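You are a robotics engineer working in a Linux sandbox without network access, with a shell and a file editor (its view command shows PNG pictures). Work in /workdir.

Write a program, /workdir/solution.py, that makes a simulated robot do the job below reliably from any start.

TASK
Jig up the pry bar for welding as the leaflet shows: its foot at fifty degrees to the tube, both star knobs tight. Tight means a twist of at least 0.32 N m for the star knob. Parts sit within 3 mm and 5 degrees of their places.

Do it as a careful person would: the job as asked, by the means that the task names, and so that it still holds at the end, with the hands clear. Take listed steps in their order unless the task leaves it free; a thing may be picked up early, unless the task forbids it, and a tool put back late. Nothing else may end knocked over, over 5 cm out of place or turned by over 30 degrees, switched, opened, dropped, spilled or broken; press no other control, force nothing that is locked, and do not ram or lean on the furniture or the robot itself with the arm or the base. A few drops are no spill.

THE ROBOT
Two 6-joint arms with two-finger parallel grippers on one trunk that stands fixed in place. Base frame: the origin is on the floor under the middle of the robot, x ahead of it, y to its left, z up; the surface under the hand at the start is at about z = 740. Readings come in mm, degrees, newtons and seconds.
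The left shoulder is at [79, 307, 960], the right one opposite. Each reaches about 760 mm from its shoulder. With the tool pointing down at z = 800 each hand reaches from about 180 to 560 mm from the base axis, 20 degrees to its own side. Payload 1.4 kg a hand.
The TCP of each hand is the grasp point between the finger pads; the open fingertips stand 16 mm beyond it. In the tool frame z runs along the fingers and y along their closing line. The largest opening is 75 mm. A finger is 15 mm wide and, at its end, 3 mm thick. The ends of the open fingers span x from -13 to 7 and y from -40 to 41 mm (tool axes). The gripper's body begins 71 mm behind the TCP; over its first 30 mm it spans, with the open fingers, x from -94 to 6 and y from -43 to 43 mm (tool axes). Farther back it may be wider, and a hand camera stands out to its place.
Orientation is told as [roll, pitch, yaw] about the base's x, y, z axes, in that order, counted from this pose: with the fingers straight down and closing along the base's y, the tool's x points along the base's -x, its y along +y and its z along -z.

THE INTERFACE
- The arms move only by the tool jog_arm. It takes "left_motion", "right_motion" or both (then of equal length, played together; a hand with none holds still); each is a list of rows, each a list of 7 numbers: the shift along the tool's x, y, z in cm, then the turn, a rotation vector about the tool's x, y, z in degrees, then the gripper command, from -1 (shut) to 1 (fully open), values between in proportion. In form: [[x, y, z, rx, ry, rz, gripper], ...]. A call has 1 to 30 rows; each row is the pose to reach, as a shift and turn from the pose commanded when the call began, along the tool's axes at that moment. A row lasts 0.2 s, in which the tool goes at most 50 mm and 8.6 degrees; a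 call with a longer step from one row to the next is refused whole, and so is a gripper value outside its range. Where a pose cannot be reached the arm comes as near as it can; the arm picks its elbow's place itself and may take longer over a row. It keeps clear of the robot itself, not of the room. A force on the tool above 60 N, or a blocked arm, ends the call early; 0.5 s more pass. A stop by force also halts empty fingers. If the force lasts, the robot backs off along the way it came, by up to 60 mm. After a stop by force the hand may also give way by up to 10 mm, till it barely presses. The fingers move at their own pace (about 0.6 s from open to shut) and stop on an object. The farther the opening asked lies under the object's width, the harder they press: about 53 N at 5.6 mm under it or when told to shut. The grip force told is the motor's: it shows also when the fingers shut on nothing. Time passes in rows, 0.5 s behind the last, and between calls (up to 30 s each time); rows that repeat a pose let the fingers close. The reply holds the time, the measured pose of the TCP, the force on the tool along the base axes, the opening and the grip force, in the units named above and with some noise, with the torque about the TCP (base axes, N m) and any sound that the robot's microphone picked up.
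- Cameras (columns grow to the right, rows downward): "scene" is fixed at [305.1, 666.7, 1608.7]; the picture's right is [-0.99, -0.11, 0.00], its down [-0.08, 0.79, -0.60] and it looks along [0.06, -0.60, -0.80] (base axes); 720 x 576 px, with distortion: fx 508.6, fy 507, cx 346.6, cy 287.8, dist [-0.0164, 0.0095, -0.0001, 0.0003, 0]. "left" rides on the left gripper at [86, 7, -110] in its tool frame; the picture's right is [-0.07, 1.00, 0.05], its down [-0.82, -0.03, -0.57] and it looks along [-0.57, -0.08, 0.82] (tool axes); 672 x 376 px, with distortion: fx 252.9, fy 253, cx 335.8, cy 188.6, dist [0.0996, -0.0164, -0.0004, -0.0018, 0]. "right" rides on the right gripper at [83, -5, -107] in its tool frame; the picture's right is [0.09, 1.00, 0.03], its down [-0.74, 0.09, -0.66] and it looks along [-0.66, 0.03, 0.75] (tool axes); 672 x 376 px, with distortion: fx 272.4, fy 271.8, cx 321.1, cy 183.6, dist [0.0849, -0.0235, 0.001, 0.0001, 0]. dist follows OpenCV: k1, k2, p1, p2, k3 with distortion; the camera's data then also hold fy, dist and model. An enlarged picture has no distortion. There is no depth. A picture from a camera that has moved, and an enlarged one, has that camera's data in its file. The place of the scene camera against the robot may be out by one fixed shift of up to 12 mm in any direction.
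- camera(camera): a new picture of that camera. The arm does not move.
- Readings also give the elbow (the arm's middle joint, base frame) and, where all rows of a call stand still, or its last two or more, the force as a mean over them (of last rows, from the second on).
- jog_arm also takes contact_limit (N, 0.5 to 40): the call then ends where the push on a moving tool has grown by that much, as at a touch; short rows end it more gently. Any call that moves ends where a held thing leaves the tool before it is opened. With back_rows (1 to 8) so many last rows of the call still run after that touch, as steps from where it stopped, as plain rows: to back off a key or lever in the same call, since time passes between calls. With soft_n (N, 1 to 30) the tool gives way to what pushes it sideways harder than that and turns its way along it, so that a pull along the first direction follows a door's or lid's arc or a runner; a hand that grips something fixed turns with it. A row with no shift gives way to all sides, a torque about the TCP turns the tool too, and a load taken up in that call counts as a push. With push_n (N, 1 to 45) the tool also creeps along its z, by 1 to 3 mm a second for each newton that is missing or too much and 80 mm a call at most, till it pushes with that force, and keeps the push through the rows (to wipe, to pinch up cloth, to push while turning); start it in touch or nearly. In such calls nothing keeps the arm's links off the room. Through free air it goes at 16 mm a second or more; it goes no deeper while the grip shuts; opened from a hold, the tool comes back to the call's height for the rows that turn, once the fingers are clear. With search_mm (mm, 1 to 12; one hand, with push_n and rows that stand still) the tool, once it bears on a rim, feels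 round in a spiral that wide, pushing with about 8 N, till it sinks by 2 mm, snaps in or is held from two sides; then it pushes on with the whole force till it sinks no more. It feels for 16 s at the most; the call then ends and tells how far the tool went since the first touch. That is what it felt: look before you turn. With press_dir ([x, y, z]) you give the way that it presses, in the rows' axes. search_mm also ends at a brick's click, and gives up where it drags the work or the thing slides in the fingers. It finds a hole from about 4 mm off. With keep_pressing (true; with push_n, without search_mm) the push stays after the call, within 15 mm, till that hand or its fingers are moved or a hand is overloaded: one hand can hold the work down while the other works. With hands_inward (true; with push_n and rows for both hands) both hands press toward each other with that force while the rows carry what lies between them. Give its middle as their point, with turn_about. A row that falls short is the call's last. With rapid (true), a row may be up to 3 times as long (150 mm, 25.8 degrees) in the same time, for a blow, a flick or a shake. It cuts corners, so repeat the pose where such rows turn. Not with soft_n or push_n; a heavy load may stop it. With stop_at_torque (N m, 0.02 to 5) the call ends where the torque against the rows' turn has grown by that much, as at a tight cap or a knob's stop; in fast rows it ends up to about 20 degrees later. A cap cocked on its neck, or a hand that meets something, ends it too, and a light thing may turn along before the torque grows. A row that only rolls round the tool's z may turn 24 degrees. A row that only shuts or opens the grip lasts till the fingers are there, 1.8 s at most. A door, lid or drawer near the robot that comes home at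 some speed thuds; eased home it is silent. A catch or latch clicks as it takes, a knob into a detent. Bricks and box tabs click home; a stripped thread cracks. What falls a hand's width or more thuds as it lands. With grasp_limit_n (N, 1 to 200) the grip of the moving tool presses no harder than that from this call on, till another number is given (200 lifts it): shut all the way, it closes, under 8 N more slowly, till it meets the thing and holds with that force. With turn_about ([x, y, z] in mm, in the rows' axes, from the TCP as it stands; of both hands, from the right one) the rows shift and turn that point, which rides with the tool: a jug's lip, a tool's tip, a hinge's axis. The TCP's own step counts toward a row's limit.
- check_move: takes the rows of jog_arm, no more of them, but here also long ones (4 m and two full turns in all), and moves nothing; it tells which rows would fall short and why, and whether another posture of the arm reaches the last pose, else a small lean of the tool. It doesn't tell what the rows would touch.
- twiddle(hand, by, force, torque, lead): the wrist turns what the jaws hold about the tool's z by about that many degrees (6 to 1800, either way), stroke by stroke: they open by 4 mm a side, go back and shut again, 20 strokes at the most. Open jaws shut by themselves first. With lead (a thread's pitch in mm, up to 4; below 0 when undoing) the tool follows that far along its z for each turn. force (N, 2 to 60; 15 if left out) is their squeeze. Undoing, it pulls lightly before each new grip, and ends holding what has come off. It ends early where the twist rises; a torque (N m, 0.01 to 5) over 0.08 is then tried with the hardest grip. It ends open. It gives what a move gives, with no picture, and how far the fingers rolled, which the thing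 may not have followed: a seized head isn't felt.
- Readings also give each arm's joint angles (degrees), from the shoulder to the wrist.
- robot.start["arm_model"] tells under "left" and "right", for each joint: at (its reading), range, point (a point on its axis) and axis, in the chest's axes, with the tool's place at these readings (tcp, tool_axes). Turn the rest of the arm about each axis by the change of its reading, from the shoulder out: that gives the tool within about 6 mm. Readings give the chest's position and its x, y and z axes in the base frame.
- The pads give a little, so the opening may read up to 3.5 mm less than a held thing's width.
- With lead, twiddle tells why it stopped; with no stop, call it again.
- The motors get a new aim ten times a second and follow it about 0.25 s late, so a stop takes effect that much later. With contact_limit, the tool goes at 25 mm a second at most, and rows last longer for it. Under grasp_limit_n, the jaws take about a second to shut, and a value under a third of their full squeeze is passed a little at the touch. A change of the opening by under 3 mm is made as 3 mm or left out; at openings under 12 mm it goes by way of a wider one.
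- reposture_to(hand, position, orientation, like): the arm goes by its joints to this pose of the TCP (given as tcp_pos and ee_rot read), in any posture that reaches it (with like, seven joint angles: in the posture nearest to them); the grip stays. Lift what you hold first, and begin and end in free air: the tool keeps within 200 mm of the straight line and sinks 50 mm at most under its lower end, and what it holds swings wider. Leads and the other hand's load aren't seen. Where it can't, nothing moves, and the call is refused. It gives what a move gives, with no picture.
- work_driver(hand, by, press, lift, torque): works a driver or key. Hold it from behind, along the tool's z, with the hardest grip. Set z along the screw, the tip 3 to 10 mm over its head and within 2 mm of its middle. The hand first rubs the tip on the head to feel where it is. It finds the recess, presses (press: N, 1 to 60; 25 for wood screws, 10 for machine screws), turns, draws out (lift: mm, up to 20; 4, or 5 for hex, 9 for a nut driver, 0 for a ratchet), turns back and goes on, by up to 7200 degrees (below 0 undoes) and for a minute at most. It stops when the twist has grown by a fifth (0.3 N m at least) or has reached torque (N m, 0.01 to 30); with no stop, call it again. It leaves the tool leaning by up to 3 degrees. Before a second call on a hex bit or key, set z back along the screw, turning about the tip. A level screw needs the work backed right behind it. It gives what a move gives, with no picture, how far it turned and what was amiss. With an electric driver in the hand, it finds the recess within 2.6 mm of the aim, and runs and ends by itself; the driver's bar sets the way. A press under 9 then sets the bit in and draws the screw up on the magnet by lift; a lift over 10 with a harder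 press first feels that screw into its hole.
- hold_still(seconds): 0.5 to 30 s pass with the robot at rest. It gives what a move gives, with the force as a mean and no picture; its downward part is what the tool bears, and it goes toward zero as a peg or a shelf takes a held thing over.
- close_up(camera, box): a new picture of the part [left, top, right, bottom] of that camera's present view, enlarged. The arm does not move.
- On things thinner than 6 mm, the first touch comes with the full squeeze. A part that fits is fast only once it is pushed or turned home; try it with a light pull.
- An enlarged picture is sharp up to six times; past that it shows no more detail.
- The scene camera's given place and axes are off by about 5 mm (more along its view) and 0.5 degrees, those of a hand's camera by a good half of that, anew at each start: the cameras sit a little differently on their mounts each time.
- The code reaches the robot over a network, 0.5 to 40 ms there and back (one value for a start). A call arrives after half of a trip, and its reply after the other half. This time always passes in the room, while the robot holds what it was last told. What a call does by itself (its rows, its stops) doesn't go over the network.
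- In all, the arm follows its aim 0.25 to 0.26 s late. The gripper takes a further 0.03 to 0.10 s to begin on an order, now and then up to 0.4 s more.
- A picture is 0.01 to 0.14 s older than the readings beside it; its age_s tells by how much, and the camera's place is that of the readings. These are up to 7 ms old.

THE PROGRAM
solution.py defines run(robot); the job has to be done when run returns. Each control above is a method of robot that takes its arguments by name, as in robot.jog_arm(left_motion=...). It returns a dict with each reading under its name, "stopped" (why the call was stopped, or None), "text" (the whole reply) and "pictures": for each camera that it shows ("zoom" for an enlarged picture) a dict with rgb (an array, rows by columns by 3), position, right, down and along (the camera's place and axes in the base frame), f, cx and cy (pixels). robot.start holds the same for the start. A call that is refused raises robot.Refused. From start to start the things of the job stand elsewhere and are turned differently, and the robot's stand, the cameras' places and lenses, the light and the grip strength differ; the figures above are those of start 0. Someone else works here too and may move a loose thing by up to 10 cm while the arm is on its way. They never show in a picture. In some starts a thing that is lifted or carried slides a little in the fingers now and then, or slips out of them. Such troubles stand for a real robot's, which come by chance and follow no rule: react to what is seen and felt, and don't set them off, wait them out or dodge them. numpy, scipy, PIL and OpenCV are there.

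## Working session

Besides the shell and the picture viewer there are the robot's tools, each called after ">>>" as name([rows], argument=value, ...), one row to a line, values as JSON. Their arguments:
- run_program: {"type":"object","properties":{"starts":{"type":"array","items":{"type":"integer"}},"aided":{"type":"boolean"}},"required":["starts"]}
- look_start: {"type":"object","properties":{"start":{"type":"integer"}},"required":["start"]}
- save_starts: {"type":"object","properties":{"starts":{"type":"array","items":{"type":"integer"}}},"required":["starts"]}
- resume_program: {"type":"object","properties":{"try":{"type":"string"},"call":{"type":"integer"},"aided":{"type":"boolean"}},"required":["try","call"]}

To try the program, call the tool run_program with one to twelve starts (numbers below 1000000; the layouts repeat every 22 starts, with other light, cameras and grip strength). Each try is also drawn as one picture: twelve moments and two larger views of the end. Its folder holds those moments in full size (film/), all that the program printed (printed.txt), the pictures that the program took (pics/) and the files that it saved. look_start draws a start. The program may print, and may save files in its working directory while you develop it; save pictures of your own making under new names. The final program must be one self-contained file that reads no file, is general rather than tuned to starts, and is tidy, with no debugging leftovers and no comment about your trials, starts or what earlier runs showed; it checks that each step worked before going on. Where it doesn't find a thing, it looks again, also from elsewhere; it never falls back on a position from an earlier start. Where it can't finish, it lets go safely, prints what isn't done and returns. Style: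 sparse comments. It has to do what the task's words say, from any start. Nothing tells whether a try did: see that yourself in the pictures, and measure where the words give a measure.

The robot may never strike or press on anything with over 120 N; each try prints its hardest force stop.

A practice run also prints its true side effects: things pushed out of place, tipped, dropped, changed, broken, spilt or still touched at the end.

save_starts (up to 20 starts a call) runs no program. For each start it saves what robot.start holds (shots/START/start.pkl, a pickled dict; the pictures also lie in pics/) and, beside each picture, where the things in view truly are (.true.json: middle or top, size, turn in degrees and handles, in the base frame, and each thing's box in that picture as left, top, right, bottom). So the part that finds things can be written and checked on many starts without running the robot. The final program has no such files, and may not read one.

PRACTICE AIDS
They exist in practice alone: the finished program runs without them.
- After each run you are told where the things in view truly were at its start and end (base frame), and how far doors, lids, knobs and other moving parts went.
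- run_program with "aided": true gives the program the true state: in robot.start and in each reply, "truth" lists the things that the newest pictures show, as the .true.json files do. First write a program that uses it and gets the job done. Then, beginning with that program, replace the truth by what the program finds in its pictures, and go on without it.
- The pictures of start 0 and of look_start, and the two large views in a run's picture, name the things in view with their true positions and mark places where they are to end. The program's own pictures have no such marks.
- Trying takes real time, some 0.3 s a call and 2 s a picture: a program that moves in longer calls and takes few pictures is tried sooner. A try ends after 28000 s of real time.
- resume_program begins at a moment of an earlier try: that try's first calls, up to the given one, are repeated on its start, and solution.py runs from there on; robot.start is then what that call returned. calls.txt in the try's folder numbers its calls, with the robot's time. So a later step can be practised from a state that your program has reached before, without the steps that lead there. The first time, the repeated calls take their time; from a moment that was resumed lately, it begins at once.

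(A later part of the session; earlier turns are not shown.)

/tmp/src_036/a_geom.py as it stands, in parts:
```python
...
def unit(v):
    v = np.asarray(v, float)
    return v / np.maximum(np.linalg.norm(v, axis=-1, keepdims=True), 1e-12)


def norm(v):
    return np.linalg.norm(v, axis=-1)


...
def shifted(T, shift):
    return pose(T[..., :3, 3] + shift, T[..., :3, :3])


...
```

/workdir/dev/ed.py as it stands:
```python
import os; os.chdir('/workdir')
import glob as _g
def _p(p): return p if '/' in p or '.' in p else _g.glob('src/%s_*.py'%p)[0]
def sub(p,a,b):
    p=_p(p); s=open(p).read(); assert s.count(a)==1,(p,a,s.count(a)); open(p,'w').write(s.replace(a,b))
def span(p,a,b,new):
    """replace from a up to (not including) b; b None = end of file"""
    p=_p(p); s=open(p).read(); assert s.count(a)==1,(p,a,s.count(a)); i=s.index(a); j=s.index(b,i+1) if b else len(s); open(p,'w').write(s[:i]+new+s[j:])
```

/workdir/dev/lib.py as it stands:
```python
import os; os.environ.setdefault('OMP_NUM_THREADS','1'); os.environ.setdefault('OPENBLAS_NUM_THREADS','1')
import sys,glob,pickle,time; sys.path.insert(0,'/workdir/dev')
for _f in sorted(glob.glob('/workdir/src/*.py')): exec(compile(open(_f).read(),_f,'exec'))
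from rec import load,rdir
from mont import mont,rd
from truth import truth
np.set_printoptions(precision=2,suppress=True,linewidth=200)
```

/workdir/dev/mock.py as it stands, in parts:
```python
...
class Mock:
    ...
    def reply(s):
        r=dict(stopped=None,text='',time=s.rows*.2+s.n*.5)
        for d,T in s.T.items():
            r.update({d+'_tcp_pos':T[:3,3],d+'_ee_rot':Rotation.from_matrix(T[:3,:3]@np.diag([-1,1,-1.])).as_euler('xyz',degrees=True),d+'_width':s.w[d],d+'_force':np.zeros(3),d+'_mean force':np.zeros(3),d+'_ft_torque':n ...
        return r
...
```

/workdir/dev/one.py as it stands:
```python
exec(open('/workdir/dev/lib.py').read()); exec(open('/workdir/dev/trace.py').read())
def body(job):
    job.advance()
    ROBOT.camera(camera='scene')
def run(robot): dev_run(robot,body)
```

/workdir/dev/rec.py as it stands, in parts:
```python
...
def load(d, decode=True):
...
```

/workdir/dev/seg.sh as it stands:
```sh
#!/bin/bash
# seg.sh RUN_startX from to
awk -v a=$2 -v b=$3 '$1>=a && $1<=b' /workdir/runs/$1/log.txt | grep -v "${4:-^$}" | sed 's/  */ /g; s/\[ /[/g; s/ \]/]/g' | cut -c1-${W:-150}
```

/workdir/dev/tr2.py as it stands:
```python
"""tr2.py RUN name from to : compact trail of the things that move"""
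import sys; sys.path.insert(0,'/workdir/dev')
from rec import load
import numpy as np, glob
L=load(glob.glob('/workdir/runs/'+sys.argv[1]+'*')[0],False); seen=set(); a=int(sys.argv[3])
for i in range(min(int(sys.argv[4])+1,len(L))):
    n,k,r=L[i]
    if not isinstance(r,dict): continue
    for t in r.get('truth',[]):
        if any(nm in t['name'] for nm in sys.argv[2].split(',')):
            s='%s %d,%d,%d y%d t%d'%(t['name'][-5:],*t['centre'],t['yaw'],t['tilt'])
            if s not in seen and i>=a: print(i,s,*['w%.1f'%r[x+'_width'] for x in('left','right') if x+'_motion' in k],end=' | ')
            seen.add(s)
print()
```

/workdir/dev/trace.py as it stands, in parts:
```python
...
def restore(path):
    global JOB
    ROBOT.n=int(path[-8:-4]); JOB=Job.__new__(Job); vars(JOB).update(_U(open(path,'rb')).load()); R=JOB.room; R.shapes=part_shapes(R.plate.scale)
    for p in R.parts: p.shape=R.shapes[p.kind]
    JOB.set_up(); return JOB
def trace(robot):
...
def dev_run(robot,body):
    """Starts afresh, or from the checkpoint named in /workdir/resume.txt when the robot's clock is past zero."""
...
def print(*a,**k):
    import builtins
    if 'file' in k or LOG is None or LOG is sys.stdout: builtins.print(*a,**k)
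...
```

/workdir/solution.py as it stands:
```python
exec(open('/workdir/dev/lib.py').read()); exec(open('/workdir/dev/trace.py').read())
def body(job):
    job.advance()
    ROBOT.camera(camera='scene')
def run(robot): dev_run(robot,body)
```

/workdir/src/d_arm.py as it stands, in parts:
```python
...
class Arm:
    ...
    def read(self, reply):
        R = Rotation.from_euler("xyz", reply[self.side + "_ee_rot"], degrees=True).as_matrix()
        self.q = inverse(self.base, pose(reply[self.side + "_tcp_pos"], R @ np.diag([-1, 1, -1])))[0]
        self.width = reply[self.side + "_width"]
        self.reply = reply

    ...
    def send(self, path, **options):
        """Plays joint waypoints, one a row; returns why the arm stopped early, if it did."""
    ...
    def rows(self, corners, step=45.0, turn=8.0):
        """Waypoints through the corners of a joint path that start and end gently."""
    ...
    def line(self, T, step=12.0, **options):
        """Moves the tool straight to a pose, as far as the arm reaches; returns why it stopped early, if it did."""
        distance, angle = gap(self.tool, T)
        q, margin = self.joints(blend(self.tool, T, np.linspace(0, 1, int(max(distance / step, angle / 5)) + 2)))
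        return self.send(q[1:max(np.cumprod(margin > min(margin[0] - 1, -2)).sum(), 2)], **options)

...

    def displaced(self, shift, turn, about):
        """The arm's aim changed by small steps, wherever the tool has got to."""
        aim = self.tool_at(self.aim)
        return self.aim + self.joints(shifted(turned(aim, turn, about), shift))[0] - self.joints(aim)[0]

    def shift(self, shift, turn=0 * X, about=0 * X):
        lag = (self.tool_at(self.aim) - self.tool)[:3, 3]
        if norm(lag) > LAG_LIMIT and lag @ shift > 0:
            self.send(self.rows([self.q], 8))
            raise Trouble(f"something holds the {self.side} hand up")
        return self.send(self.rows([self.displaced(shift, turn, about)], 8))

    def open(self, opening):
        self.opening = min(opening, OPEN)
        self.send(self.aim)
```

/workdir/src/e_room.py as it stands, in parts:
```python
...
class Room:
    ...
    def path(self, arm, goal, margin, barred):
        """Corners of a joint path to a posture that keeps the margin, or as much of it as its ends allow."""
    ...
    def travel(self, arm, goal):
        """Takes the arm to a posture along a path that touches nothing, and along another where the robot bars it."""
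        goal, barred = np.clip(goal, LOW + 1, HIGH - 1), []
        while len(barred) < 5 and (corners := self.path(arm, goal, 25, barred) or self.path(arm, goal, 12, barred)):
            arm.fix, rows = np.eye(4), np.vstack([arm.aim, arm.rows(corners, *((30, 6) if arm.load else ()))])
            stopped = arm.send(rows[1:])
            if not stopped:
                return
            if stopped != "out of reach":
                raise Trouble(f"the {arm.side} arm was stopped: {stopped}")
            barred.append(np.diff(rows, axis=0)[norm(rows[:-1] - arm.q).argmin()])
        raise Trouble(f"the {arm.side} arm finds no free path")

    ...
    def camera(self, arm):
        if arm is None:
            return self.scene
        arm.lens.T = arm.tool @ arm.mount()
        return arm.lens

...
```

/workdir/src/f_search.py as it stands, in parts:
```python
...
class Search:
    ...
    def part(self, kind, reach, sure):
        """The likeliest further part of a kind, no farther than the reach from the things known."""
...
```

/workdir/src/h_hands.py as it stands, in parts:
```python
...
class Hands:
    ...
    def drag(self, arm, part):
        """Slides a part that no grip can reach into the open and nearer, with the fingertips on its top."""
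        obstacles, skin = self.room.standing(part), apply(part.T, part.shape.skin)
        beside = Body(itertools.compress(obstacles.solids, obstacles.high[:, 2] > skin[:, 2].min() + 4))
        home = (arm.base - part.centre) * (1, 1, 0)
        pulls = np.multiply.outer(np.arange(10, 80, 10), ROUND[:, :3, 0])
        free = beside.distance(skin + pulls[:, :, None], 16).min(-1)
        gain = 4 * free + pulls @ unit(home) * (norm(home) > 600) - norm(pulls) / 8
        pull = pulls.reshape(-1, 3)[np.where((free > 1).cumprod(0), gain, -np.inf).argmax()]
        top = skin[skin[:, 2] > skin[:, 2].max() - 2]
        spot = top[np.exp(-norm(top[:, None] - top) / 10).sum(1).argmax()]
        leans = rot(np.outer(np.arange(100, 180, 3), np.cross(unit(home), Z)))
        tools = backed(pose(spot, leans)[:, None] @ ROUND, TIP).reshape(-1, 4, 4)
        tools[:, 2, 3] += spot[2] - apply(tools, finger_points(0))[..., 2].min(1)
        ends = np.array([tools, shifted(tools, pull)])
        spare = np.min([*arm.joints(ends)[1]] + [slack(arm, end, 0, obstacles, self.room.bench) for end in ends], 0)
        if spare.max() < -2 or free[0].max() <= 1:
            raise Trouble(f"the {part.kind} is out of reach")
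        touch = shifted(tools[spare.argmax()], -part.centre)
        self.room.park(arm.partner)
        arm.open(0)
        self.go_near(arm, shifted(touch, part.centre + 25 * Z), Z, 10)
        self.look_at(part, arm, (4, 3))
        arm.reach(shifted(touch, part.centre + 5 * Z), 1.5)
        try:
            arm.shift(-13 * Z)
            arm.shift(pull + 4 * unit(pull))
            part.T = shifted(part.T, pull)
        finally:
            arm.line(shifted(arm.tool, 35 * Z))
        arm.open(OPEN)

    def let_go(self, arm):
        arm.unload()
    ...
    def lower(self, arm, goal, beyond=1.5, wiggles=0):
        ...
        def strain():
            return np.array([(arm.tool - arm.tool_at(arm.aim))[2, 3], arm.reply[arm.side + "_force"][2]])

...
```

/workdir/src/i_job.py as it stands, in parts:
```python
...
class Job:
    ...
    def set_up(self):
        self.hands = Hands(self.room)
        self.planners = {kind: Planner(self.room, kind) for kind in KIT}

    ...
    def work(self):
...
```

```bash
cd /workdir && grep -v "see \|jig " runs/042_start90/log.txt | cut -c1-200; echo; cat runs/043_start94/log.txt | cut -c1-200; cd dev; python tr2.py 043_start94 strap 0 900 | cut -c1-1200
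```

```text
 737    0  hand over from right
 738  799    > l left hand out of reach, approached as far as the arm can: row 4 (row 4: the arm would meet the other arm; shor
 740  800    > l left hand out of reach, approached as far as the arm can: row 1 (row 1: the arm would meet the other arm; shor
 742  802    > l left hand out of reach, approached as far as the arm can: row 1 (row 1: the arm would meet the other arm; shor
 744  804    > l left hand out of reach, approached as far as the arm can: row 2 (row 2: the arm would meet the other arm; shor
 763  834   grasped 21.1 of 21.3 [ 0.8 -0.3  0.7]
 767  837  seat strap left lean 0
 776  847   aimed [-0.2  0.  31. ] [-0.2  0.1 -0.4] E[ 0.1  1.2 -0.3] t0/0
 786  857   lowered 28.9/-0.7 26.4/0.3 22.7/0.2 19.3/0.2 15.6/0.0 12.6/0.5 8.0/-0.6 5.2/0.1 1.3/-0.4 0.5/0.2 [-0.4  0.5  0.5] [-0.1, 0.1, -0.5]
 791  859 misfit strap 0.5 mm 0.5 deg [-0.2  0.3 -0.4] E[-0.9  0.5  0.5] t0/0
 792  859 END cpu 6 mem 160 12 0

 725    0 DRAG right strap [686. -92. 752.]
 729  785     see strap r 0.64 [0.7 0. ] d [ 1.8 -0.7 -0.7] [ 0.3 -0.2  0. ] sc 0.0 L E[1.5 3.3 0. ] t89/90
 751  828 LOOKED [ 711. -137.  751.] 97 missing []
 751  828 TROUBLE no strap can be brought to its place
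 751  828 CRASH Traceback (most recent call last):
  File "<string>", line 10, in g
  File "/workdir/src/i_job.py", line 295, in advance
    self.fit_one(places)
    ~~~~~~~~~~~~^^^^^^^^
  File "/workdir/src/i_job.py", line 227, in fit_one
    raise Trouble(f"no {places[0].kind} " + ("can be brought to its place" if pairs else "is to be seen"))
<run_path>.Trouble: no strap can be brought to its place

 751  828 END cpu 6 mem 191 11 0
0 strap 525,239,774 y-177 t0 | 0 strap 696,-74,741 y100 t90 | 8 strap 702,-72,741 y17 t90 w0.0 | 9 strap 729,-124,741 y87 t90 w0.0 | 10 strap 732,-125,741 y64 t90 w0.0 | 
```

```bash
cd /workdir && python - <<'E'
exec(open('/workdir/dev/ed.py').read())
sub('h',"- norm(pulls) / 8","- 0.4 * norm(pulls)")
sub('e',"len(barred) < 5","len(barred) < 8")
open('/workdir/dev/one.py','w').write('''exec(open('/workdir/dev/lib.py').read()); exec(open('/workdir/dev/trace.py').read())
def body(job):
    class Done(Exception): pass
    advance=job.advance
    def once():
        advance(); raise Done
    Job.advance,plain=(lambda s:once()),Job.advance
    try: job.work()
    except Done: pass
    ROBOT.camera(camera='scene')
def run(robot): dev_run(robot,body)
''')
E
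cp dev/one.py solution.py
```

```text
(no output)
```

>>> resume_program(try="041_start94", call=724, aided=true)

```text
start 94: the program ran to its end; ended at 1050 s after 131 calls; force stops 0; side effects: none; picture: runs/044_start94/film.png
truly, at the start (base frame, mm): jig plate middle [492.0, 226.0, 771.0], turned -176.0 degrees; stop pin middle [447.0, 101.0, 740.0], turned 14.0 degrees; stop pin middle [389.0, 60.0, 752.0], turned -89.0 degrees; stop pin middle [480.0, -154.0, 752.0], turned -77.0 degrees; tube saddle middle [500.0, 33.0, 756.0], turned 103.0 degrees; clamp strap middle [627.0, -1.0, 766.0], turned -77.0 degrees; tube saddle middle [584.0, 53.0, 756.0], turned 103.0 degrees; clamp strap middle [696.0, -74.0, 741.0], turned 100.0 degrees; copper chill block middle [659.0, 71.0, 749.0], turned -55.0 degrees; angle block middle [528.0, -76.0, 755.0], turned -77.0 degrees; handle tube middle [384.0, 707.0, 766.0], turned 7.0 degrees; steel sleeve middle [371.0, 589.0, 760.0], turned 64.0 degrees; forged bar foot middle [301.0, 588.0, 765.0], turned -61.0 degrees; star knob middle [430.0, 631.0, 754.0], turned -18.0 degrees; star knob middle [520.0, 542.0, 754.0], turned 115.0 degrees; bar parts board middle [401.0, 627.0, 743.0], turned -89.0 degrees
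truly, at the end (base frame, mm): jig plate middle [492.0, 226.0, 771.0], turned -176.0 degrees; stop pin middle [341.0, 250.0, 765.0], turned -156.0 degrees; stop pin middle [403.0, 307.0, 765.0], turned 36.0 degrees; stop pin middle [665.0, 284.0, 765.0], turned -29.0 degrees; tube saddle middle [523.0, 275.0, 763.0], turned 3.0 degrees; clamp strap middle [525.0, 239.0, 774.0], turned -177.0 degrees; tube saddle middle [610.0, 280.0, 763.0], turned -176.0 degrees; clamp strap middle [697.0, -74.0, 741.0], turned 85.0 degrees; angle block middle [379.0, 211.0, 763.0], turned -177.0 degrees; handle tube middle [513.0, 274.0, 780.0], turned -177.0 degrees; steel sleeve middle [462.0, 272.0, 787.0], turned -124.0 degrees; forged bar foot middle [359.0, 250.0, 777.0], turned -126.0 degrees; star knob middle [430.0, 631.0, 754.0], turned -18.0 degrees; star knob middle [520.0, 542.0, 754.0], turned 115.0 degrees
```

```bash
cd /workdir && grep -v "see \|jig " runs/044_start94/log.txt | cut -c1-200; cd dev; python tr2.py 044_start94 strap 0 900 | cut -c1-700
```

```text
 725    0 DRAG right strap [686. -92. 752.]
 751  828 LOOKED [ 712. -136.  750.] 97 missing []
 751  828 TROUBLE no strap can be brought to its place
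 767  860 LOOKED [686. -90. 752.] 97 missing []
 767  860 TROUBLE no strap can be brought to its place
 768  860 DRAG right strap [687. -91. 751.]
 796  919 LOOKED [ 708. -114.  751.] 97 missing []
 796  919 TROUBLE no strap can be brought to its place
 812  954 LOOKED [687. -90. 752.] 97 missing []
 812  954 TROUBLE no strap can be brought to its place
 813  954 DRAG right strap [687. -91. 752.]
 839 1010 LOOKED [ 709. -115.  751.] 97 missing []
 839 1010 TROUBLE no strap can be brought to its place
 855 1050 LOOKED [688. -91. 751.] 97 missing []
 855 1050 TROUBLE no strap can be brought to its place
 855 1050 CRASH DEV LIMIT
 855 1050 END cpu 20 mem 191 11 0
0 strap 525,239,774 y-177 t0 | 0 strap 696,-74,741 y100 t90 | 8 strap 696,-74,741 y27 t90 w0.0 | 9 strap 696,-74,741 y19 t90 w0.0 | 53 strap 696,-74,741 y24 t90 w0.0 | 54 strap 697,-74,741 y18 t90 w0.0 | 96 strap 697,-74,741 y25 t90 w0.0 | 97 strap 697,-74,741 y85 t90 w0.0 | 
```

```bash
cd /workdir && grep -A3 "DRAG" runs/0[34]*/log.txt | grep -v "^--\|start94" | cut -c1-170; cd dev; cat > /tmp/q3.py <<'E'
import sys; sys.path.insert(0,'/workdir/dev')
from rec import load
for run in ('043','044'):
    R=load('/workdir/runs/%s_start94'%run)
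    for n in range(5,13):
        r=R[n][2]
        if 'right_tcp_pos' in r: print(run,n,r['right_tcp_pos'],r['right_ee_rot'],r['right_force'],r['right_width'],[ (t['centre']) for t in r.get('truth',[]) if t['name']=='clamp strap' and t['centre'][1]<0])
E
python /tmp/q3.py; ls ../runs/044_start94/o | head -3
```

```text
runs/033_start62/log.txt:1013 1101 DRAG left knob [811. 241. 765.]
runs/033_start62/log.txt-1017 1109     see knob l 0.63 [0.7 0.6] d [ 0.7  1.6 -0.4] [-0.1  0.2 -0.1] sc 4.0 L E[-0.2 -0.8  0.5] t0/0
runs/033_start62/log.txt-1031 1137 LOOKED [741. 247. 766.] 81 missing []
runs/033_start62/log.txt-1031 1137 TROUBLE no knob can be brought to its place
runs/038_start64/log.txt: 768  896 DRAG left pin [720. 309. 782.]
runs/038_start64/log.txt- 768  896 TROUBLE the pin is out of reach
runs/038_start64/log.txt- 778  924    > l stops so far: 1, the hardest at 70 N
runs/038_start64/log.txt- 780  926    > l stops so far: 1, the hardest at 70 N
runs/038_start64/log.txt: 821 1004 DRAG left pin [720. 310. 783.]
runs/038_start64/log.txt- 821 1004 TROUBLE the pin is out of reach
runs/038_start64/log.txt- 831 1022    > l stops so far: 1, the hardest at 70 N
runs/038_start64/log.txt- 833 1024    > l stops so far: 1, the hardest at 70 N
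runs/039_start106/log.txt: 890  999 DRAG left knob [800. 258. 765.]
runs/039_start106/log.txt- 894 1007     see knob l 0.59 [0.6 0.6] d [ 0.6  0.  -0.4] [ 0.1 -0.1 -0.2] sc 2.4 L E[-0.8 -0.4 -0.2] t0/0
runs/039_start106/log.txt- 911 1048 LOOKED [730. 262. 765.] 81 missing []
runs/039_start106/log.txt- 911 1048 TROUBLE no knob can be brought to its place
runs/039_start84/log.txt: 950 1067 DRAG left knob [813. 251. 767.]
runs/039_start84/log.txt- 954 1075     see knob l 0.61 [0.6 0.6] d [ 1.1 -0.4  0. ] [-0.2 -0.1 -0.4] sc 7.9 L E[ 0.2 -1.5  1.1] t0/0
runs/039_start84/log.txt- 971 1114 LOOKED [743. 257. 766.] 81 missing []
runs/039_start84/log.txt- 971 1114 TROUBLE no knob can be brought to its place
runs/039_start93/log.txt: 944 1012 DRAG left knob [680.  33. 772.]
runs/039_start93/log.txt- 944 1012 TROUBLE the knob is out of reach
runs/039_start93/log.txt- 987 1068 STOCK boards 2 missing []
runs/039_start93/log.txt- 987 1068 TROUBLE no knob can be brought to its place
runs/039_start93/log.txt:1004 1114 DRAG left knob [680.  34. 772.]
runs/039_start93/log.txt-1004 1114 TROUBLE the knob is out of reach
runs/039_start93/log.txt-1004 1114 CRASH DEV LIMIT
runs/039_start93/log.txt-1004 1114 END cpu 155 mem 300 13 0
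043 6 [718.6, -78.5, 774.3] [-24.2, -56.1, 46.4] [-0.4, -0.6, 2.0] 0.0 [[696.0, -74.0, 741.0]]
043 7 [719.7, -78.5, 771.3] [-24.9, -56.2, 47.3] [-8.7, -4.4, 2.0] 0.0 [[696.0, -74.0, 741.0]]
043 8 [724.9, -76.3, 766.9] [-26.7, -57.9, 48.8] [3.3, 0.2, 2.5] 0.0 [[702.0, -72.0, 741.0]]
043 9 [745.6, -115.0, 761.5] [-22.8, -58.0, 47.2] [-9.2, -0.3, 2.6] 0.0 [[729.0, -124.0, 741.0]]
043 10 [745.6, -115.2, 795.7] [-23.4, -58.1, 47.7] [10.8, 4.0, -3.7] 0.0 [[732.0, -125.0, 741.0]]
043 11 [745.6, -115.2, 795.3] [-23.4, -58.1, 47.7] [4.1, 1.4, -1.8] 75.1 [[732.0, -125.0, 741.0]]
043 12 [235.8, -364.3, 1023.9] [-16.7, -48.1, 5.4] [1.1, 0.8, 2.5] 75.1 [[732.0, -125.0, 741.0]]
044 6 [720.0, -78.2, 772.1] [-24.1, -56.1, 46.2] [-9.5, -2.8, 2.8] 0.0 [[696.0, -74.0, 741.0]]
044 7 [722.3, -76.7, 772.6] [-25.2, -56.8, 47.7] [4.8, 1.1, 1.4] 0.0 [[696.0, -74.0, 741.0]]
044 8 [725.9, -75.3, 767.1] [-26.6, -58.1, 48.8] [-10.6, -4.5, 5.8] 0.0 [[696.0, -74.0, 741.0]]
044 9 [746.0, -114.8, 759.0] [-23.3, -57.2, 47.6] [-15.6, -1.4, 4.1] 0.0 [[696.0, -74.0, 741.0]]
044 10 [746.0, -114.3, 793.0] [-23.2, -57.5, 47.7] [8.2, 1.9, -2.8] 0.0 [[696.0, -74.0, 741.0]]
044 11 [745.7, -113.7, 792.3] [-23.1, -57.5, 47.6] [3.8, 1.9, -1.0] 75.1 [[696.0, -74.0, 741.0]]
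044 12 [235.7, -363.9, 1024.1] [-16.6, -48.3, 5.4] [0.3, 0.4, 2.1] 75.1 [[696.0, -74.0, 741.0]]
0729_strap.jpg
0772_strap.jpg
0817_strap.jpg
```

```bash
cd /workdir && grep -n "_force\"\|displaced(" src/*.py; python - <<'E'
exec(open('/workdir/dev/ed.py').read())
sub('d','''        self.width = reply[self.side + "_width"]
''','''        self.width, self.upward_force = reply[self.side + "_width"], reply[self.side + "_force"][2]
''')
sub('h','''arm.reply[arm.side + "_force"][2]])''','''arm.upward_force])''')
sub('d','def displaced(self, shift, turn, about):','def displaced(self, shift, turn=0 * X, about=0 * X):')
sub('h','touch = shifted(tools[spare.argmax()], -part.centre)','touch = shifted(tools[(np.minimum(spare, 3) - 3 * tools[:, 2, 2]).argmax()], -part.centre)')
span('h','''        try:
            arm.shift(-13 * Z)''','''        arm.open(OPEN)

    def let_go''','''        pressed = arm.upward_force + 6 + 3 * WEIGHT.get(part.kind, 0)
        for step in range(10):
            if step < 4 or arm.upward_force < pressed:
                arm.send(arm.displaced(-3 * Z))
        arm.send(arm.rows([arm.displaced(pull + 4 * unit(pull))], 8))
        part.T = shifted(part.T, pull)
        arm.line(shifted(arm.tool, 35 * Z))
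''')
sub('dev/trace.py',"    JOB.set_up(); return JOB","    for a in R.arms: a.read(a.reply)\n    JOB.set_up(); return JOB")
E
sed -n '/def match/,/^def \|^class /p' src/f_search.py | head -60; grep -n "def merit\|merit =" -A6 src/*.py | head -40
```

```text
src/d_arm.py:228:    def displaced(self, shift, turn, about):
src/d_arm.py:238:        return self.send(self.rows([self.displaced(shift, turn, about)], 8))
src/h_hands.py:228:            return np.array([(arm.tool - arm.tool_at(arm.aim))[2, 3], arm.reply[arm.side + "_force"][2]])
src/h_hands.py:252:        arm.send(arm.displaced(shifts, turns * min(88 / arm.load.shape.radius, 2.2), centre))
def match(room, kind, shape, poses, views, known):
    """The best fit of a thing that can be reached from some rough poses; its merit tells how sure it is."""
    centres = apply(poses, [shape.centre])[:, 0]
    spot, turn = centres.mean(0), min(300 / shape.radius, 10)
    leeway = 15 + np.percentile(norm(centres - spot), 90)
    gallery = Gallery(kind, shape, spot, best_views(views, spot, shape.radius, known), known, leeway)
    penalty = plausible(shape, room.bench, known, spot)
    stages = [(70, 25, 3.5, 1.3 * turn), (35, 30, 2.5, turn), (16, 40, 1.6, 0.7 * turn), (8, 50, 1, 0.4 * turn),
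              (3, 60, 0.6, 0.25 * turn)]
    poses, scores = climb(lambda tried: gallery.score(tried) - penalty(tried), poses, stages, room.rng, shape)
    things = [Thing(kind, shape, T) for T in poses]
    for thing, score in zip(things, scores):
        if score > max(0.12, 0.85 * scores[0]):
            near = best_views(views, thing.centre, shape.radius, known)
            fit = Fit([thing], near, known, slack=1.0)
            thing.T = fit.T
            inner = apply(fit.T, shape.filling[0][:100])
            sunk = ((known.distance(inner) < -2) | (inner[:, 2] < room.bench - 6)).mean()
            support = fit.found.sum() / (fit.expected.sum() + 0.6 * shape.aspects[3].mean())
            thing.merit = support + 0.4 * min(score, 0.5) - 2 * sunk - max(0.3 - thing.paint_share(near, known), 0)
    return max(things, key=MERIT)


KIT = {"block": 1, "strap": 2, "saddle": 2, "pin": 3, "tube": 1, "knob": 2, "chill": 1, "foot": 1, "sleeve": 1}


class Search:
src/c_vision.py:98:        self.kind, self.shape, self.T, self.merit = kind, shape, T, 0.0
src/c_vision.py-99-
src/c_vision.py-100-    @property
src/c_vision.py-101-    def centre(self):
src/c_vision.py-102-        return apply(self.T, self.shape.centre)
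src/c_vision.py-103-
src/c_vision.py-104-    @property
--
src/c_vision.py:203:                    merit = strength / (1 + (misses / (share * reach + 0.7 * pixel[:, None])) ** 2) ** 2
src/c_vision.py-204-                    best = np.arange(len(J)), merit.argmax(1)
src/c_vision.py-205-                    weight = merit[best] * lengths / 10 / ((0.3 * pixel) ** 2 + 0.1 ** 2)
src/c_vision.py-206-                    normal += J.T @ (J * weight[:, None])
src/c_vision.py-207-                    pull += J.T @ (weight * offsets[best])
src/c_vision.py-208-                    self.expected[v] += lengths.sum()
src/c_vision.py-209-                    self.found[v] += lengths @ (strength / (1 + (misses / (0.5 + 0.6 * pixel[:, None])) ** 4)).max(1)
--
src/c_vision.py:440:            merit = layers.take(here * self.WAYS + way % self.WAYS)
src/c_vision.py-441-            if self.colour:
src/c_vision.py-442-                ox, oy, _ = np.moveaxis(R @ np.swapaxes(outward[look], 1, 2), 1, 0) * 2.5
src/c_vision.py-443-                merit += paint.take(index(f * x - ox, f * y - oy)) - paint.take(index(f * x + ox, f * y + oy))
src/c_vision.py-444-            total += (merit * free.take(here)).mean(1) * np.sqrt(lengths[look] / lengths.mean())
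src/c_vision.py-445-            weight += free[self.size // 4:-self.size // 4, self.size // 4:-self.size // 4].mean()
src/c_vision.py-446-        return total / weight
--
src/f_search.py:70:            thing.merit = support + 0.4 * min(score, 0.5) - 2 * sunk - max(0.3 - thing.paint_share(near, known), 0)
src/f_search.py-71-    return max(things, key=MERIT)
src/f_search.py-72-
src/f_search.py-73-
src/f_search.py-74-KIT = {"block": 1, "strap": 2, "saddle": 2, "pin": 3, "tube": 1, "knob": 2, "chill": 1, "foot": 1, "sleeve": 1}
src/f_search.py-75-
src/f_search.py-76-
--
src/f_search.py:141:                    board.T, board.merit = fit.T, fit.found.sum() / (fit.expected.sum() + 1000)
src/f_search.py-142-                    found += [board] * int(board.merit > sure)
src/f_search.py-143-            if found:
src/f_search.py-144-                return self.accept(max(found, key=MERIT), room.fixtures)
src/f_search.py-145-        return None
src/f_search.py-146-
src/f_search.py-147-    def accept(self, thing, among):
```

>>> resume_program(try="041_start94", call=724, aided=true)

```text
start 94: the program ran to its end; ended at 1006 s after 150 calls; force stops 0; side effects: none; picture: runs/045_start94/film.png
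truly, at the start (base frame, mm): jig plate middle [492.0, 226.0, 771.0], turned -176.0 degrees; stop pin middle [447.0, 101.0, 740.0], turned 14.0 degrees; stop pin middle [389.0, 60.0, 752.0], turned -89.0 degrees; stop pin middle [480.0, -154.0, 752.0], turned -77.0 degrees; tube saddle middle [500.0, 33.0, 756.0], turned 103.0 degrees; clamp strap middle [627.0, -1.0, 766.0], turned -77.0 degrees; tube saddle middle [584.0, 53.0, 756.0], turned 103.0 degrees; clamp strap middle [696.0, -74.0, 741.0], turned 100.0 degrees; copper chill block middle [659.0, 71.0, 749.0], turned -55.0 degrees; angle block middle [528.0, -76.0, 755.0], turned -77.0 degrees; handle tube middle [384.0, 707.0, 766.0], turned 7.0 degrees; steel sleeve middle [371.0, 589.0, 760.0], turned 64.0 degrees; forged bar foot middle [301.0, 588.0, 765.0], turned -61.0 degrees; star knob middle [430.0, 631.0, 754.0], turned -18.0 degrees; star knob middle [520.0, 542.0, 754.0], turned 115.0 degrees; bar parts board middle [401.0, 627.0, 743.0], turned -89.0 degrees
truly, at the end (base frame, mm): jig plate middle [492.0, 226.0, 771.0], turned -176.0 degrees; stop pin middle [665.0, 284.0, 765.0], turned -29.0 degrees; tube saddle middle [523.0, 275.0, 763.0], turned 3.0 degrees; clamp strap middle [525.0, 239.0, 774.0], turned -177.0 degrees; tube saddle middle [610.0, 280.0, 763.0], turned -176.0 degrees; clamp strap middle [611.0, 245.0, 774.0], turned -176.0 degrees; angle block middle [379.0, 211.0, 763.0], turned -177.0 degrees; handle tube middle [513.0, 274.0, 780.0], turned -177.0 degrees; forged bar foot middle [359.0, 250.0, 777.0], turned -126.0 degrees; star knob middle [430.0, 631.0, 754.0], turned -18.0 degrees; star knob middle [520.0, 542.0, 754.0], turned 115.0 degrees; jig parts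 board middle [556.0, -18.0, 756.0], turned -77.0 degrees; leaflet middle [778.0, 424.0, 861.0], turned -74.0 degrees; stamping jig base middle [831.0, -77.0, 762.0], turned -122.0 degrees
```

```bash
cd /workdir && grep -v "see \|jig " runs/045_start94/log.txt | cut -c1-200; cd dev; python tr2.py 045_start94 strap 0 900 | cut -c1-500; sed -i "s/('043','044')/('045',)/; s/range(5,13)/range(5,20)/" /tmp/q3.py; python /tmp/q3.py
```

```text
 725  777 DRAG right strap [686. -92. 752.]
 761  841 LOOKED [ 711. -135.  751.] 97 missing []
 761  841 TROUBLE no strap can be brought to its place
 777  881 LOOKED [702. -93. 751.] 97 missing []
 777  881 TROUBLE no strap can be brought to its place
 778  881 DRAG right strap [702. -93. 752.]
 814  942 LOOKED [ 702. -154.  751.] 97 missing []
 814  942 TROUBLE no strap can be brought to its place
 815  942  pick strap right cost 4.9 lean 44 [ 702. -102.  752.] [ -7. -40.  39.] [ 0.7  0.7 -0. ]
 825  953   grasped 9.4 of 9.5 [-0.6  0.5  0.2]
 829  956  hand over from right
 844  976   grasped 22.9 of 23.2 [-0.2  0.3  0. ]
 848  978  seat strap left lean 25
 858  993   aimed [ 0.2 -0.1 29.9] [-0.8 -0.7 -0.1] E[0.4 0.8 0.7] t1/1
 868 1003   lowered 26.7/-4.8 24.3/-3.8 19.9/-4.7 17.7/-3.4 14.7/-3.0 10.4/-3.7 8.3/-2.3 5.0/-2.1 1.1/-2.6 0.3/-2.8 [ 0.  -0.1  0.3] [3.7, -0.9, 0.4]
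 873 1005 misfit strap 0.6 mm 0.5 deg [ 0.6  0.  -0.1] E[-0.1  0.8  0.7] t0/0
 874 1005 END cpu 20 mem 197 12 0
0 strap 525,239,774 y-177 t0 | 0 strap 696,-74,741 y100 t90 | 9 strap 696,-74,741 y19 t90 w0.0 | 11 strap 696,-74,741 y23 t90 w0.0 | 12 strap 697,-73,741 y27 t90 w0.0 | 13 strap 697,-73,741 y31 t90 w0.0 | 14 strap 697,-73,741 y33 t90 w0.0 | 15 strap 699,-73,741 y39 t90 w0.0 | 16 strap 700,-73,741 y42 t90 w0.0 | 17 strap 702,-72,741 y43 t90 w0.0 | 18 strap 703,-72,741 y45 t90 w0.0 | 19 strap 711,-77,741 y17 t90 w0.0 | 21 strap 711,-77,741 y19 t90 w75.1 | 63 strap 711,-76,741 y20 t90 w0.0 | 64 str
045 6 [721.9, -79.7, 773.6] [49.6, 10.6, -81.0] [-8.6, -2.2, 2.3] 0.0 [[696.0, -74.0, 741.0]]
045 7 [726.2, -78.6, 775.1] [50.3, 10.8, -80.9] [-1.0, -0.7, 1.3] 0.0 [[696.0, -74.0, 741.0]]
045 8 [723.6, -77.8, 772.1] [49.9, 10.8, -80.9] [5.1, 2.2, -0.8] 0.0 [[696.0, -74.0, 741.0]]
045 9 [722.1, -77.5, 769.2] [49.5, 10.8, -81.0] [-6.8, -1.6, 3.1] 0.0 [[696.0, -74.0, 741.0]]
045 10 [723.3, -77.2, 768.2] [49.8, 10.9, -80.9] [-9.3, -1.7, 3.2] 0.0 [[696.0, -74.0, 741.0]]
045 11 [724.4, -76.8, 768.3] [50.4, 10.9, -80.8] [2.1, 1.1, 1.3] 0.0 [[696.0, -74.0, 741.0]]
045 12 [726.1, -76.6, 767.2] [51.0, 11.0, -80.7] [-11.7, -2.6, 4.7] 0.0 [[697.0, -73.0, 741.0]]
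045 13 [727.2, -76.0, 766.9] [51.4, 11.2, -80.7] [-9.5, -2.8, 6.3] 0.0 [[697.0, -73.0, 741.0]]
045 14 [728.4, -75.7, 766.7] [52.1, 11.3, -80.5] [-7.1, -2.4, 5.6] 0.0 [[697.0, -73.0, 741.0]]
045 15 [730.2, -74.6, 766.3] [52.7, 11.6, -80.4] [0.8, 0.1, 4.6] 0.0 [[699.0, -73.0, 741.0]]
045 16 [731.3, -74.6, 765.7] [53.3, 11.7, -80.3] [-7.1, -2.7, 7.4] 0.0 [[700.0, -73.0, 741.0]]
045 17 [732.9, -73.5, 765.3] [53.8, 11.9, -80.2] [-10.1, -3.1, 8.3] 0.0 [[702.0, -72.0, 741.0]]
045 18 [733.9, -73.4, 764.9] [54.4, 12.0, -80.1] [-7.0, -2.9, 6.0] 0.0 [[703.0, -72.0, 741.0]]
045 19 [753.8, -107.9, 764.6] [53.8, 13.7, -77.2] [-2.8, 1.6, 6.1] 0.0 [[711.0, -77.0, 741.0]]
```

```bash
cd /workdir; dev/seg.sh 041_start95 575 700 'see |jig ' | cut -c1-260; echo; dev/seg.sh 041_start107 555 600 'see |jig ' | cut -c1-260; echo; dev/seg.sh 041_start98 570 600 'see |jig ' | cut -c1-260
```

```text
 575 636 see foot l 0.84 [0.8 0.9] d [0.4 0.7 -0.8] [-0.2 -0.2 -0.] sc 5.2 L E[-1.4 0.1 0.9] t0/0
 578 637 see foot l 0.79 [0.8 0.8] d [-1.1 -1. 0.3] [0.2 0.1 -0.1] sc 5.6 L E[-0.1 -0.8 0.9] t0/0
 580 640 grasped 20.2 of 21.6 [0.1 -0.9 -2.1]
 583 641 see foot l 0.79 [0.8 0.8] d [-0.9 -0.3 0.8] [-0. -0. 0.2] sc 6.3 L E[0.7 -0.1 1.1] t0/0
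 583 641 hand over from left
 588 649 see foot l 0.86 [0.8 0.9] d [0.2 0.1 0.2] [-0.2 0. 0.] sc 1.9 L E[-0.1 -1.2 0.6] t84/84
 592 657 see foot r 0.91 [0.9 0.9] d [-0.5 -1.1 -1.9] [-0.2 -0. 0.1] sc 1.8 L E[-0.1 -0.1 -1.4] t84/84
 595 658 see foot r 0.91 [0.9 0.9] d [1.3 -0.1 0.8] [0. 0.1 0.1] sc 0.6 L E[-1.1 -0.1 -0.3] t84/84
 598 662 grasped 22.4 of 22.4 [0.6 0.5 -1.]
 602 664 see foot r 0.86 [0.8 0.9] d [0.6 -0.3 0.6] [-0.1 0.5 0.] sc 3.5 L E[0.3 -2. -1.9] t85/86
 602 664 hand over from right
 606 670 TROUBLE something holds the right hand up
 606 670 hand over from right
 609 674 TROUBLE something holds the right hand up
 609 674 hand over from right
 613 684 TROUBLE something holds the right hand up
 613 684 PUT ASIDE
 623 701 lowered 19.5/-1.5 15.9/-1.6 12.0/-1.9 9.2/-1.1 4.5/-2.2 0.7/-2.5 0.2/0.4 -0.5/3.2 [-0.5 -0.8 0.1] [-2.6, -0.2, 8.9]
 626 704 pick foot right cost 1.0 lean 15 [438. -338. 778.] [50. -9. 16.] [-0.3 -0. 1.]
 630 708 see foot r 0.80 [0.9 0.8] d [1.1 0.3 3.2] [0.5 -0.7 0.3] sc 3.7 L E[-1.7 -1.1 4.3] t179/180
 633 710 see foot r 0.81 [0.9 0.8] d [-0.9 -0. -0.7] [-0.8 0.3 -0.4] sc 9.4 L E[-0.6 -0.9 3.8] t180/180
 636 713 grasped 20.0 of 20.9 [0.5 -0.2 -1.]
 639 715 see foot r 0.81 [0.9 0.8] d [0.1 0.1 -2.] [-0.3 0.6 0.2] sc 22.0 L E[-0.7 -0.5 0.2] t179/179
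 639 715 hand over from right
 646 726 see foot r 0.84 [0.9 0.8] d [1.1 -0.4 -1.3] [-0.2 -0.3 -0.2] sc 14.6 L E[-1.2 -2.5 -1.4] t118/119
 650 732 see foot l 0.85 [0.9 0.8] d [-1. 2.7 1.6] [-0.6 0. -1.2] sc 0.6 L E[0. 0.2 -0.] t119/119
 653 733 see foot l 0.85 [0.9 0.9] d [1. 0.8 0.5] [-0.2 0.1 -0.1] sc 1.3 L E[0.8 1. -0.8] t119/119
 655 736 grasped 22.4 of 22.4 [-0.2 0.1 0.5]
 659 738 see foot l 0.82 [0.8 0.8] d [-1. 0.2 -0.2] [-0.1 0.4 0.3] sc 3.8 L E[-0.7 -1.7 1.5] t120/120
 659 738 hand over from left
 663 750 TROUBLE something holds the left hand up
 663 750 hand over from left
 666 754 TROUBLE something holds the left hand up
 666 754 hand over from left
 672 764 see foot l 0.85 [0.8 0.9] d [0.2 -0. 0.5] [0.3 0. 0.3] sc 2.1 L E[-0.7 1.2 0.3] t68/68
 676 770 see foot r 0.89 [0.9 0.8] d [1.9 1.3 -1.3] [0.1 -0.3 0.2] sc 2.3 L E[1.1 -0.2 1.7] t68/68
 679 771 see foot r 0.94 [1. 0.] d [-0.1 0.9 0.9] [0.5 -0.1 0.] sc 0.0 L E[1. -1. 0.8] t68/68
 682 774 grasped 22.1 of 22.4 [-0. 0.3 -0.6]
 686 777 see foot r 0.90 [0.9 0.] d [0.2 -0. -0.9] [-0.2 1.2 -0.1] sc 0.0 L E[-0.3 -0.7 1.6] t64/65
 686 777 seat foot right lean 1
 689 785 jig r 0.70 1441 [0.8 -1.1 -1.2] [0.2 -0.3 -0.2]
 691 785 see foot r 0.87 [0.9 0.9] d [-1.8 0.2 2.8] [0. -1.1 0.1] sc 0.8 S E[0.2 -0.4 0.8] t10/10
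 693 786 jig r 0.71 1514 [0. 0.3 0.2] [-0. 0. 0.1]
 695 786 see foot r 0.87 [0.9 0.9] d [-0.3 -0.1 0.4] [-0.1 -0.1 -0.] sc 0.7 S E[0.1 0.2 0.] t8/8
 697 788 jig r 0.71 1519 [-0.3 0.6 0.8] [0.1 -0.2 0.1]
 699 789 jig r 0.70 1513 [0.2 -1.1 -0.] [0.1 0.1 -0.1]

 557 681 see foot l 0.84 [0.8 0.9] d [-0.1 0.2 0.] [-0.5 0.2 0.2] sc 5.5 L E[0.1 0.2 0.2] t2/2
 557 681 hand over from left
 563 691 see foot l 0.83 [0.8 0.9] d [0.1 0.2 -0.1] [0.3 -0.1 -0.2] sc 8.4 L E[-1. 1.4 -0.3] t82/82
 567 695 see foot r 0.72 [0.6 0.9] d [4. -1.7 -1.3] [1.1 -2. 0.2] sc 26.6 L E[3. 0.1 1.6] t83/82
 570 697 see foot r 0.78 [0.7 0.9] d [-1.9 -0.3 0.1] [-0.7 1.6 -0.4] sc 9.3 L E[1.5 -0.3 0.3] t82/82
 572 700 grasped 22.0 of 23.1 [-0.5 -0.3 0.2]
 576 702 see foot r 0.84 [0.8 0.9] d [-4.3 -0.4 1.8] [-0.2 7.7 -0.4] sc 13.2 L E[0.1 2.1 -2.2] t80/79
 576 702 hand over from right
 579 708 TROUBLE something holds the right hand up
 579 708 hand over from right
 582 715 TROUBLE something holds the right hand up
 582 715 hand over from right
 588 720 see foot r 0.87 [0.9 0.9] d [-0.4 0.2 1.] [-0.3 -1. 1.3] sc 10.6 L E[-1.1 1.1 -0.4] t72/72
 592 727 see foot l 0.84 [0.8 0.9] d [-1.5 -0.9 -1.] [0. -0.3 0.1] sc 13.0 L E[0.1 0.2 0.9] t72/72
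 595 729 see foot l 0.83 [0.8 0.9] d [0.1 -0. 0.3] [0.1 0. -0.] sc 10.5 L E[0.1 0.2 0.6] t72/72
 598 732 grasped 25.2 of 25.4 [-1.5 -0.5 0.4]

 572 630 lowered 21.6/0.5 18.0/0.5 15.6/1.5 10.9/0.4 8.7/1.6 4.8/1.3 1.3/1.3 [0. -0.2 1.3] [-0.1, -1.5, 0.8]
 575 632 jig l 0.78 1258 [-0.1 -0.1 0.3] [0.2 -0. -0.]
 577 632 see sleeve l 0.90 [1. 0.9] d [1.1 0.1 1.2] [0.4 -0.8 0.] sc 0.6 S E[0.1 -0.3 -0.1] t1/0
 577 632 misfit sleeve 0.4 mm 0.8 deg [0.7 -0.5 0.1] E[0.1 -0.3 -0.1] t1/0
 578 632 pick foot right cost 6.5 lean 44 [289. 303. 774.] [58. -9. 47.] [0.7 0.1 -0.7]
 583 644 see foot r 0.88 [0.8 1.] d [-0.9 -1.2 -0.2] [-0.1 -0.1 0.2] sc 4.8 L E[-0.7 -1. 1.2] t0/0
 587 646 see foot r 0.81 [0.7 0.9] d [-1.3 2.1 -0.7] [0.2 0.1 -0.1] sc 1.7 L E[-0.6 1.1 2.6] t0/0
 590 649 grasped 18.9 of 18.6 [-2.3 -0. -0.7]
 592 652 TROUBLE something holds the right hand up
 592 652 seat foot right lean 44
 594 658 jig r 0.81 362 [0.3 0. 0.3] [0.1 -0.1 -0.1]
 596 658 see foot r 0.70 [0.7 0.8] d [-0.7 -0.1 -0.3] [0.1 -2.5 -0.2] sc 0.4 S E[0. -0.2 0.9] t8/8
 598 660 jig r 0.78 340 [1.1 -1.4 0.4] [0. -0. -0.2]
 600 660 see foot r 0.67 [0.7 0.8] d [0.2 0.1 -0.] [0.1 0.2 -0.3] sc 0.2 S E[-0.1 -0.8 0.5] t8/8
```

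```bash
cd /workdir && cat dev/lag.py; python dev/lag.py 041_start95 right 601-613; python dev/lag.py 041_start95 left 659-670;  python dev/lag.py 041_start98 right 589-612
```

```text
"""lag.py RUN_startX side from to: lag of an arm behind its commanded pose"""
exec(open('/workdir/dev/lib.py').read())
L=load('/workdir/runs/'+sys.argv[1],False); s=sys.argv[2]; rng=[tuple(map(int,a.split('-'))) for a in sys.argv[3:]]
base=np.array([60,300 if s=='left' else -300,round(L[0][2]['chest position'][2])])
def P(r):
    R=Rotation.from_euler('xyz',r[s+'_ee_rot'],degrees=True).as_matrix(); return pose(r[s+'_tcp_pos'],R@np.diag([-1,1,-1]))
cmd=P(L[0][2])
for i,(n,k,r) in enumerate(L):
    if n=='jog_arm' and isinstance(r,dict):
        own=s+'_motion' in k
        if own: m=np.array(k[s+'_motion'][-1]); cmd=cmd@pose(m[:3]*10,rot(m[3:6]))
        if any(a<=i<=b for a,b in rng): print(' '.join(str((i,'own' if own else 'oth',P(r)[:3,3].round(),'lag',(P(r)[:3,3]-cmd[:3,3]).round(1),'q',inverse(base,cmd)[0].round(),(inverse(base,P(r))[0]-inverse(base,cmd)[0]).round(1),r[s+'_force'],r[s+'_width'])).replace('array','').replace(',','').replace("'",'').replace('(','').replace(')','').split()))
        if own and r['stopped']: cmd=P(r)
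603 own [497. 110. 943.] lag [ -0.3 -1.5 -18.9] q [ 29. 49. 88. -33. -48. 100.] [ 0. 0.6 0.3 3.7 1.1 -0.8] [8.9 4.0 -9.2] 22.4
604 own [498. 110. 942.] lag [ 0.3 -1.6 -20. ] q [ 29. 49. 88. -33. -48. 100.] [ 0. 0.6 0.2 4.3 1.3 -0.5] [4.2 1.7 -7.8] 22.4
605 own [498. 111. 948.] lag [ 1.3 -1.3 -21.8] q [ 29. 49. 88. -35. -49. 100.] [ 0. 0.8 0.3 4.1 1.6 -0.4] [1.1 0.7 -6.3] 22.4
606 own [498. 110. 932.] lag [ -0.2 -1.5 -15.6] q [ 29. 50. 88. -30. -47. 100.] [ 0. 0.6 0.2 3.1 1. -0.1] [2.2 1.0 -4.0] 22.4
607 own [461. 54. 919.] lag [ -1.3 -2.9 -19.9] q [ 26. 39. 110. -38. -45. 101.] [-0. 0.7 0.1 4.3 1.2 -0.6] [6.4 2.7 -9.4] 22.4
608 own [462. 53. 918.] lag [ -0.5 -3.8 -21.1] q [ 26. 39. 110. -38. -45. 101.] [-0.1 0.7 0.2 4.5 1.5 -0.6] [-3.5 -1.4 -4.4] 22.4
609 own [461. 49. 903.] lag [ -0.9 -3.6 -14.7] q [ 25. 39. 110. -34. -43. 100.] [-0.1 0.5 0.2 3.1 1.1 -0.4] [-3.1 -0.4 -2.2] 22.4
610 own [427. 76. 894.] lag [ -2.1 -5.5 -16.7] q [ 31. 36. 109. -37. -49. 18.] [-0. 0.3 0.2 4.2 1.9 0. ] [-4.4 -3.0 -4.0] 22.4
611 own [436. 121. 880.] lag [ -1.4 -5. -19.2] q [ 37. 44. 110. -56. -55. -55.] [-0. 0.2 0.4 4.2 1.4 0.9] [0.0 -0.9 -1.6] 22.4
612 own [436. 122. 879.] lag [ -1.7 -4.6 -20.1] q [ 37. 44. 110. -56. -55. -55.] [-0.1 0.5 0.1 4.2 0.9 0.7] [-3.5 -3.3 -2.8] 22.4
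613 own [433. 117. 862.] lag [ -3.1 -4.2 -17.2] q [ 37. 45. 110. -51. -54. -55.] [-0. 0.6 0.1 3.2 0.5 0.1] [-3.1 -2.4 -3.2] 22.4
660 own [424. 40. 873.] lag [-10.1 7.3 -25.2] q [-31. 19. 143. -56. 3. -41.] [ 0.1 0.7 0.6 4.3 -0. 0.1] [1.2 -0.6 -1.7] 22.4
661 own [430. 54. 860.] lag [-10.8 7.5 -26.1] q [-38. 22. 145. -60. -1. 47.] [ 0.1 0.4 0.4 5.4 0.4 -0.9] [0.6 -0.6 0.8] 22.4
662 own [430. 54. 861.] lag [-10.3 7.3 -25.9] q [-38. 22. 145. -60. -1. 47.] [ 0.1 0.5 0.4 5. 0.2 -0.9] [-3.2 1.8 -0.4] 22.4
663 own [429. 56. 858.] lag [-1.3 1.6 -2.8] q [-38. 22. 145. -55. -1. 46.] [0.1 0.1 0.2 0.2 0.1 0.3] [1.0 -0.6 0.0] 22.4
664 own [515. 76. 845.] lag [-10.6 7.3 -26.8] q [-25. 35. 131. -60. 18. 67.] [ 0.2 0.1 0.6 5.6 -0.2 -0.8] [-3.2 1.5 0.4] 22.4
665 own [514. 75. 843.] lag [-11.3 6.8 -29. ] q [-25. 35. 131. -60. 18. 67.] [ 0.1 0.3 0.5 5.8 -0.2 -0.9] [-2.5 1.9 -0.2] 22.4
666 own [504. 81. 821.] lag [-10.1 6.3 -21.8] q [-25. 35. 132. -55. 18. 67.] [ 0.1 0.4 0.3 4.2 -0.3 -0.3] [3.6 -0.5 -0.2] 22.4
667 oth [504. 82. 821.] lag [-10.2 6.4 -22. ] q [-25. 35. 132. -55. 18. 67.] [ 0.1 0.5 0.4 4.2 -0.3 -0.4] [0.9 -0.5 -0.5] 22.4
668 own [326. 131. 849.] lag [-5.1 7.7 -5.2] q [-22. 7. 131. 24. 34. 68.] [-0.2 0.2 0.2 1.6 -2.2 -0.4] [-0.3 0.2 -0.5] 22.4
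669 own [326. 131. 849.] lag [-5.1 7.7 -5.2] q [-22. 7. 131. 24. 34. 68.] [-0.2 0.2 0.2 1.6 -2.2 -0.4] [-0.6 -0.3 0.0] 22.4
670 own [328. 126. 851.] lag [-6.3 8.8 -6.9] q [-22. 7. 131. 23. 36. 68.] [-0.1 0.1 0.5 1.5 -2.3 -0.5] [-4.4 0.4 -0.6] 22.4
589 own [276. 323. 828.] lag [0.9 1. 2.8] q [ 68. 67. 48. 17. -14. -13.] [-0.1 -0.3 0.3 -0.5 -0.3 -0.2] [-1.7 -4.5 1.1] 43.7
590 own [276. 321. 825.] lag [ 0.3 -0.7 -0.7] q [ 68. 67. 48. 17. -14. -13.] [-0.1 -0.2 0.5 -0.4 -0.3 -0.1] [2.1 4.2 0.1] 18.9
591 own [272. 310. 856.] lag [ -4.3 -10.5 -18.4] q [ 68. 64. 43. 26. -14. -13.] [0.1 0.5 1.2 1.8 0.3 0.1] [1.3 1.4 -8.6] 18.9
592 own [268. 300. 843.] lag [ -3.3 -10. -13.7] q [ 68. 64. 44. 27. -14. -13.] [0.1 0.4 0.7 2. 0.6 0. ] [-4.7 -12.7 -5.7] 18.9
593 own [494. -17. 882.] lag [-8.2 -2.2 -5.8] q [38. 41. 74. 38. 28. 49.] [ 0. 0.1 0.3 1.6 -1.1 -0.5] [0.4 -0.5 -3.2] 18.9
597 own [504. -16. 875.] lag [-6.8 -3.9 -6.1] q [37. 42. 73. 36. 26. 50.] [-0. 0.3 0.1 1.8 -0.5 -0.3] [-6.5 -5.3 -6.4] 18.9
601 own [504. -16. 870.] lag [-7.1 -4.2 -8.6] q [37. 42. 74. 35. 26. 50.] [-0. 0.5 0.3 1.5 -0.5 -0.2] [3.6 4.1 -5.1] 18.9
603 own [503. -16. 868.] lag [ -8. -4. -11.3] q [37. 42. 74. 35. 26. 50.] [ 0. 0.6 0.7 1.2 -0.5 -0. ] [7.0 5.9 -6.8] 18.9
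605 own [504. -16. 870.] lag [ -7.8 -3.8 -11.8] q [37. 42. 74. 35. 26. 49.] [ 0. 0.5 0.9 0.8 -0.5 -0. ] [1.1 0.3 -8.4] 18.9
607 own [503. -16. 869.] lag [-8.6 -4.2 -8.6] q [37. 42. 74. 35. 26. 49.] [ 0. 0.1 0.9 1.3 -0.5 -0. ] [3.6 3.8 -5.2] 18.9
608 own [504. -16. 867.] lag [-8. -4.5 -7.2] q [37. 43. 74. 34. 26. 49.] [-0. -0.1 1. 1.1 -0.6 -0.1] [1.1 2.5 -4.9] 18.9
609 own [504. -16. 865.] lag [-8.1 -4.1 -5.9] q [37. 43. 75. 33. 26. 49.] [-0. -0.3 1.1 1. -0.6 -0.1] [-0.2 -0.3 -3.5] 18.9
610 own [503. -16. 860.] lag [-8.7 -4. -7. ] q [37. 43. 75. 33. 26. 49.] [ 0. -0.1 1. 1.2 -0.6 0. ] [-2.3 -2.1 -4.0] 18.9
611 own [504. -16. 860.] lag [-8.4 -3.9 -7. ] q [37. 43. 75. 33. 26. 49.] [ 0. -0.1 0.9 1.2 -0.6 0. ] [-1.9 -1.3 -4.5] 18.9
612 own [504. -15. 859.] lag [-8.1 -3.1 -7.9] q [37. 43. 75. 33. 26. 49.] [ 0.1 0.1 0.8 1.1 -0.5 0.3] [-4.5 -3.4 -6.4] 18.9
```

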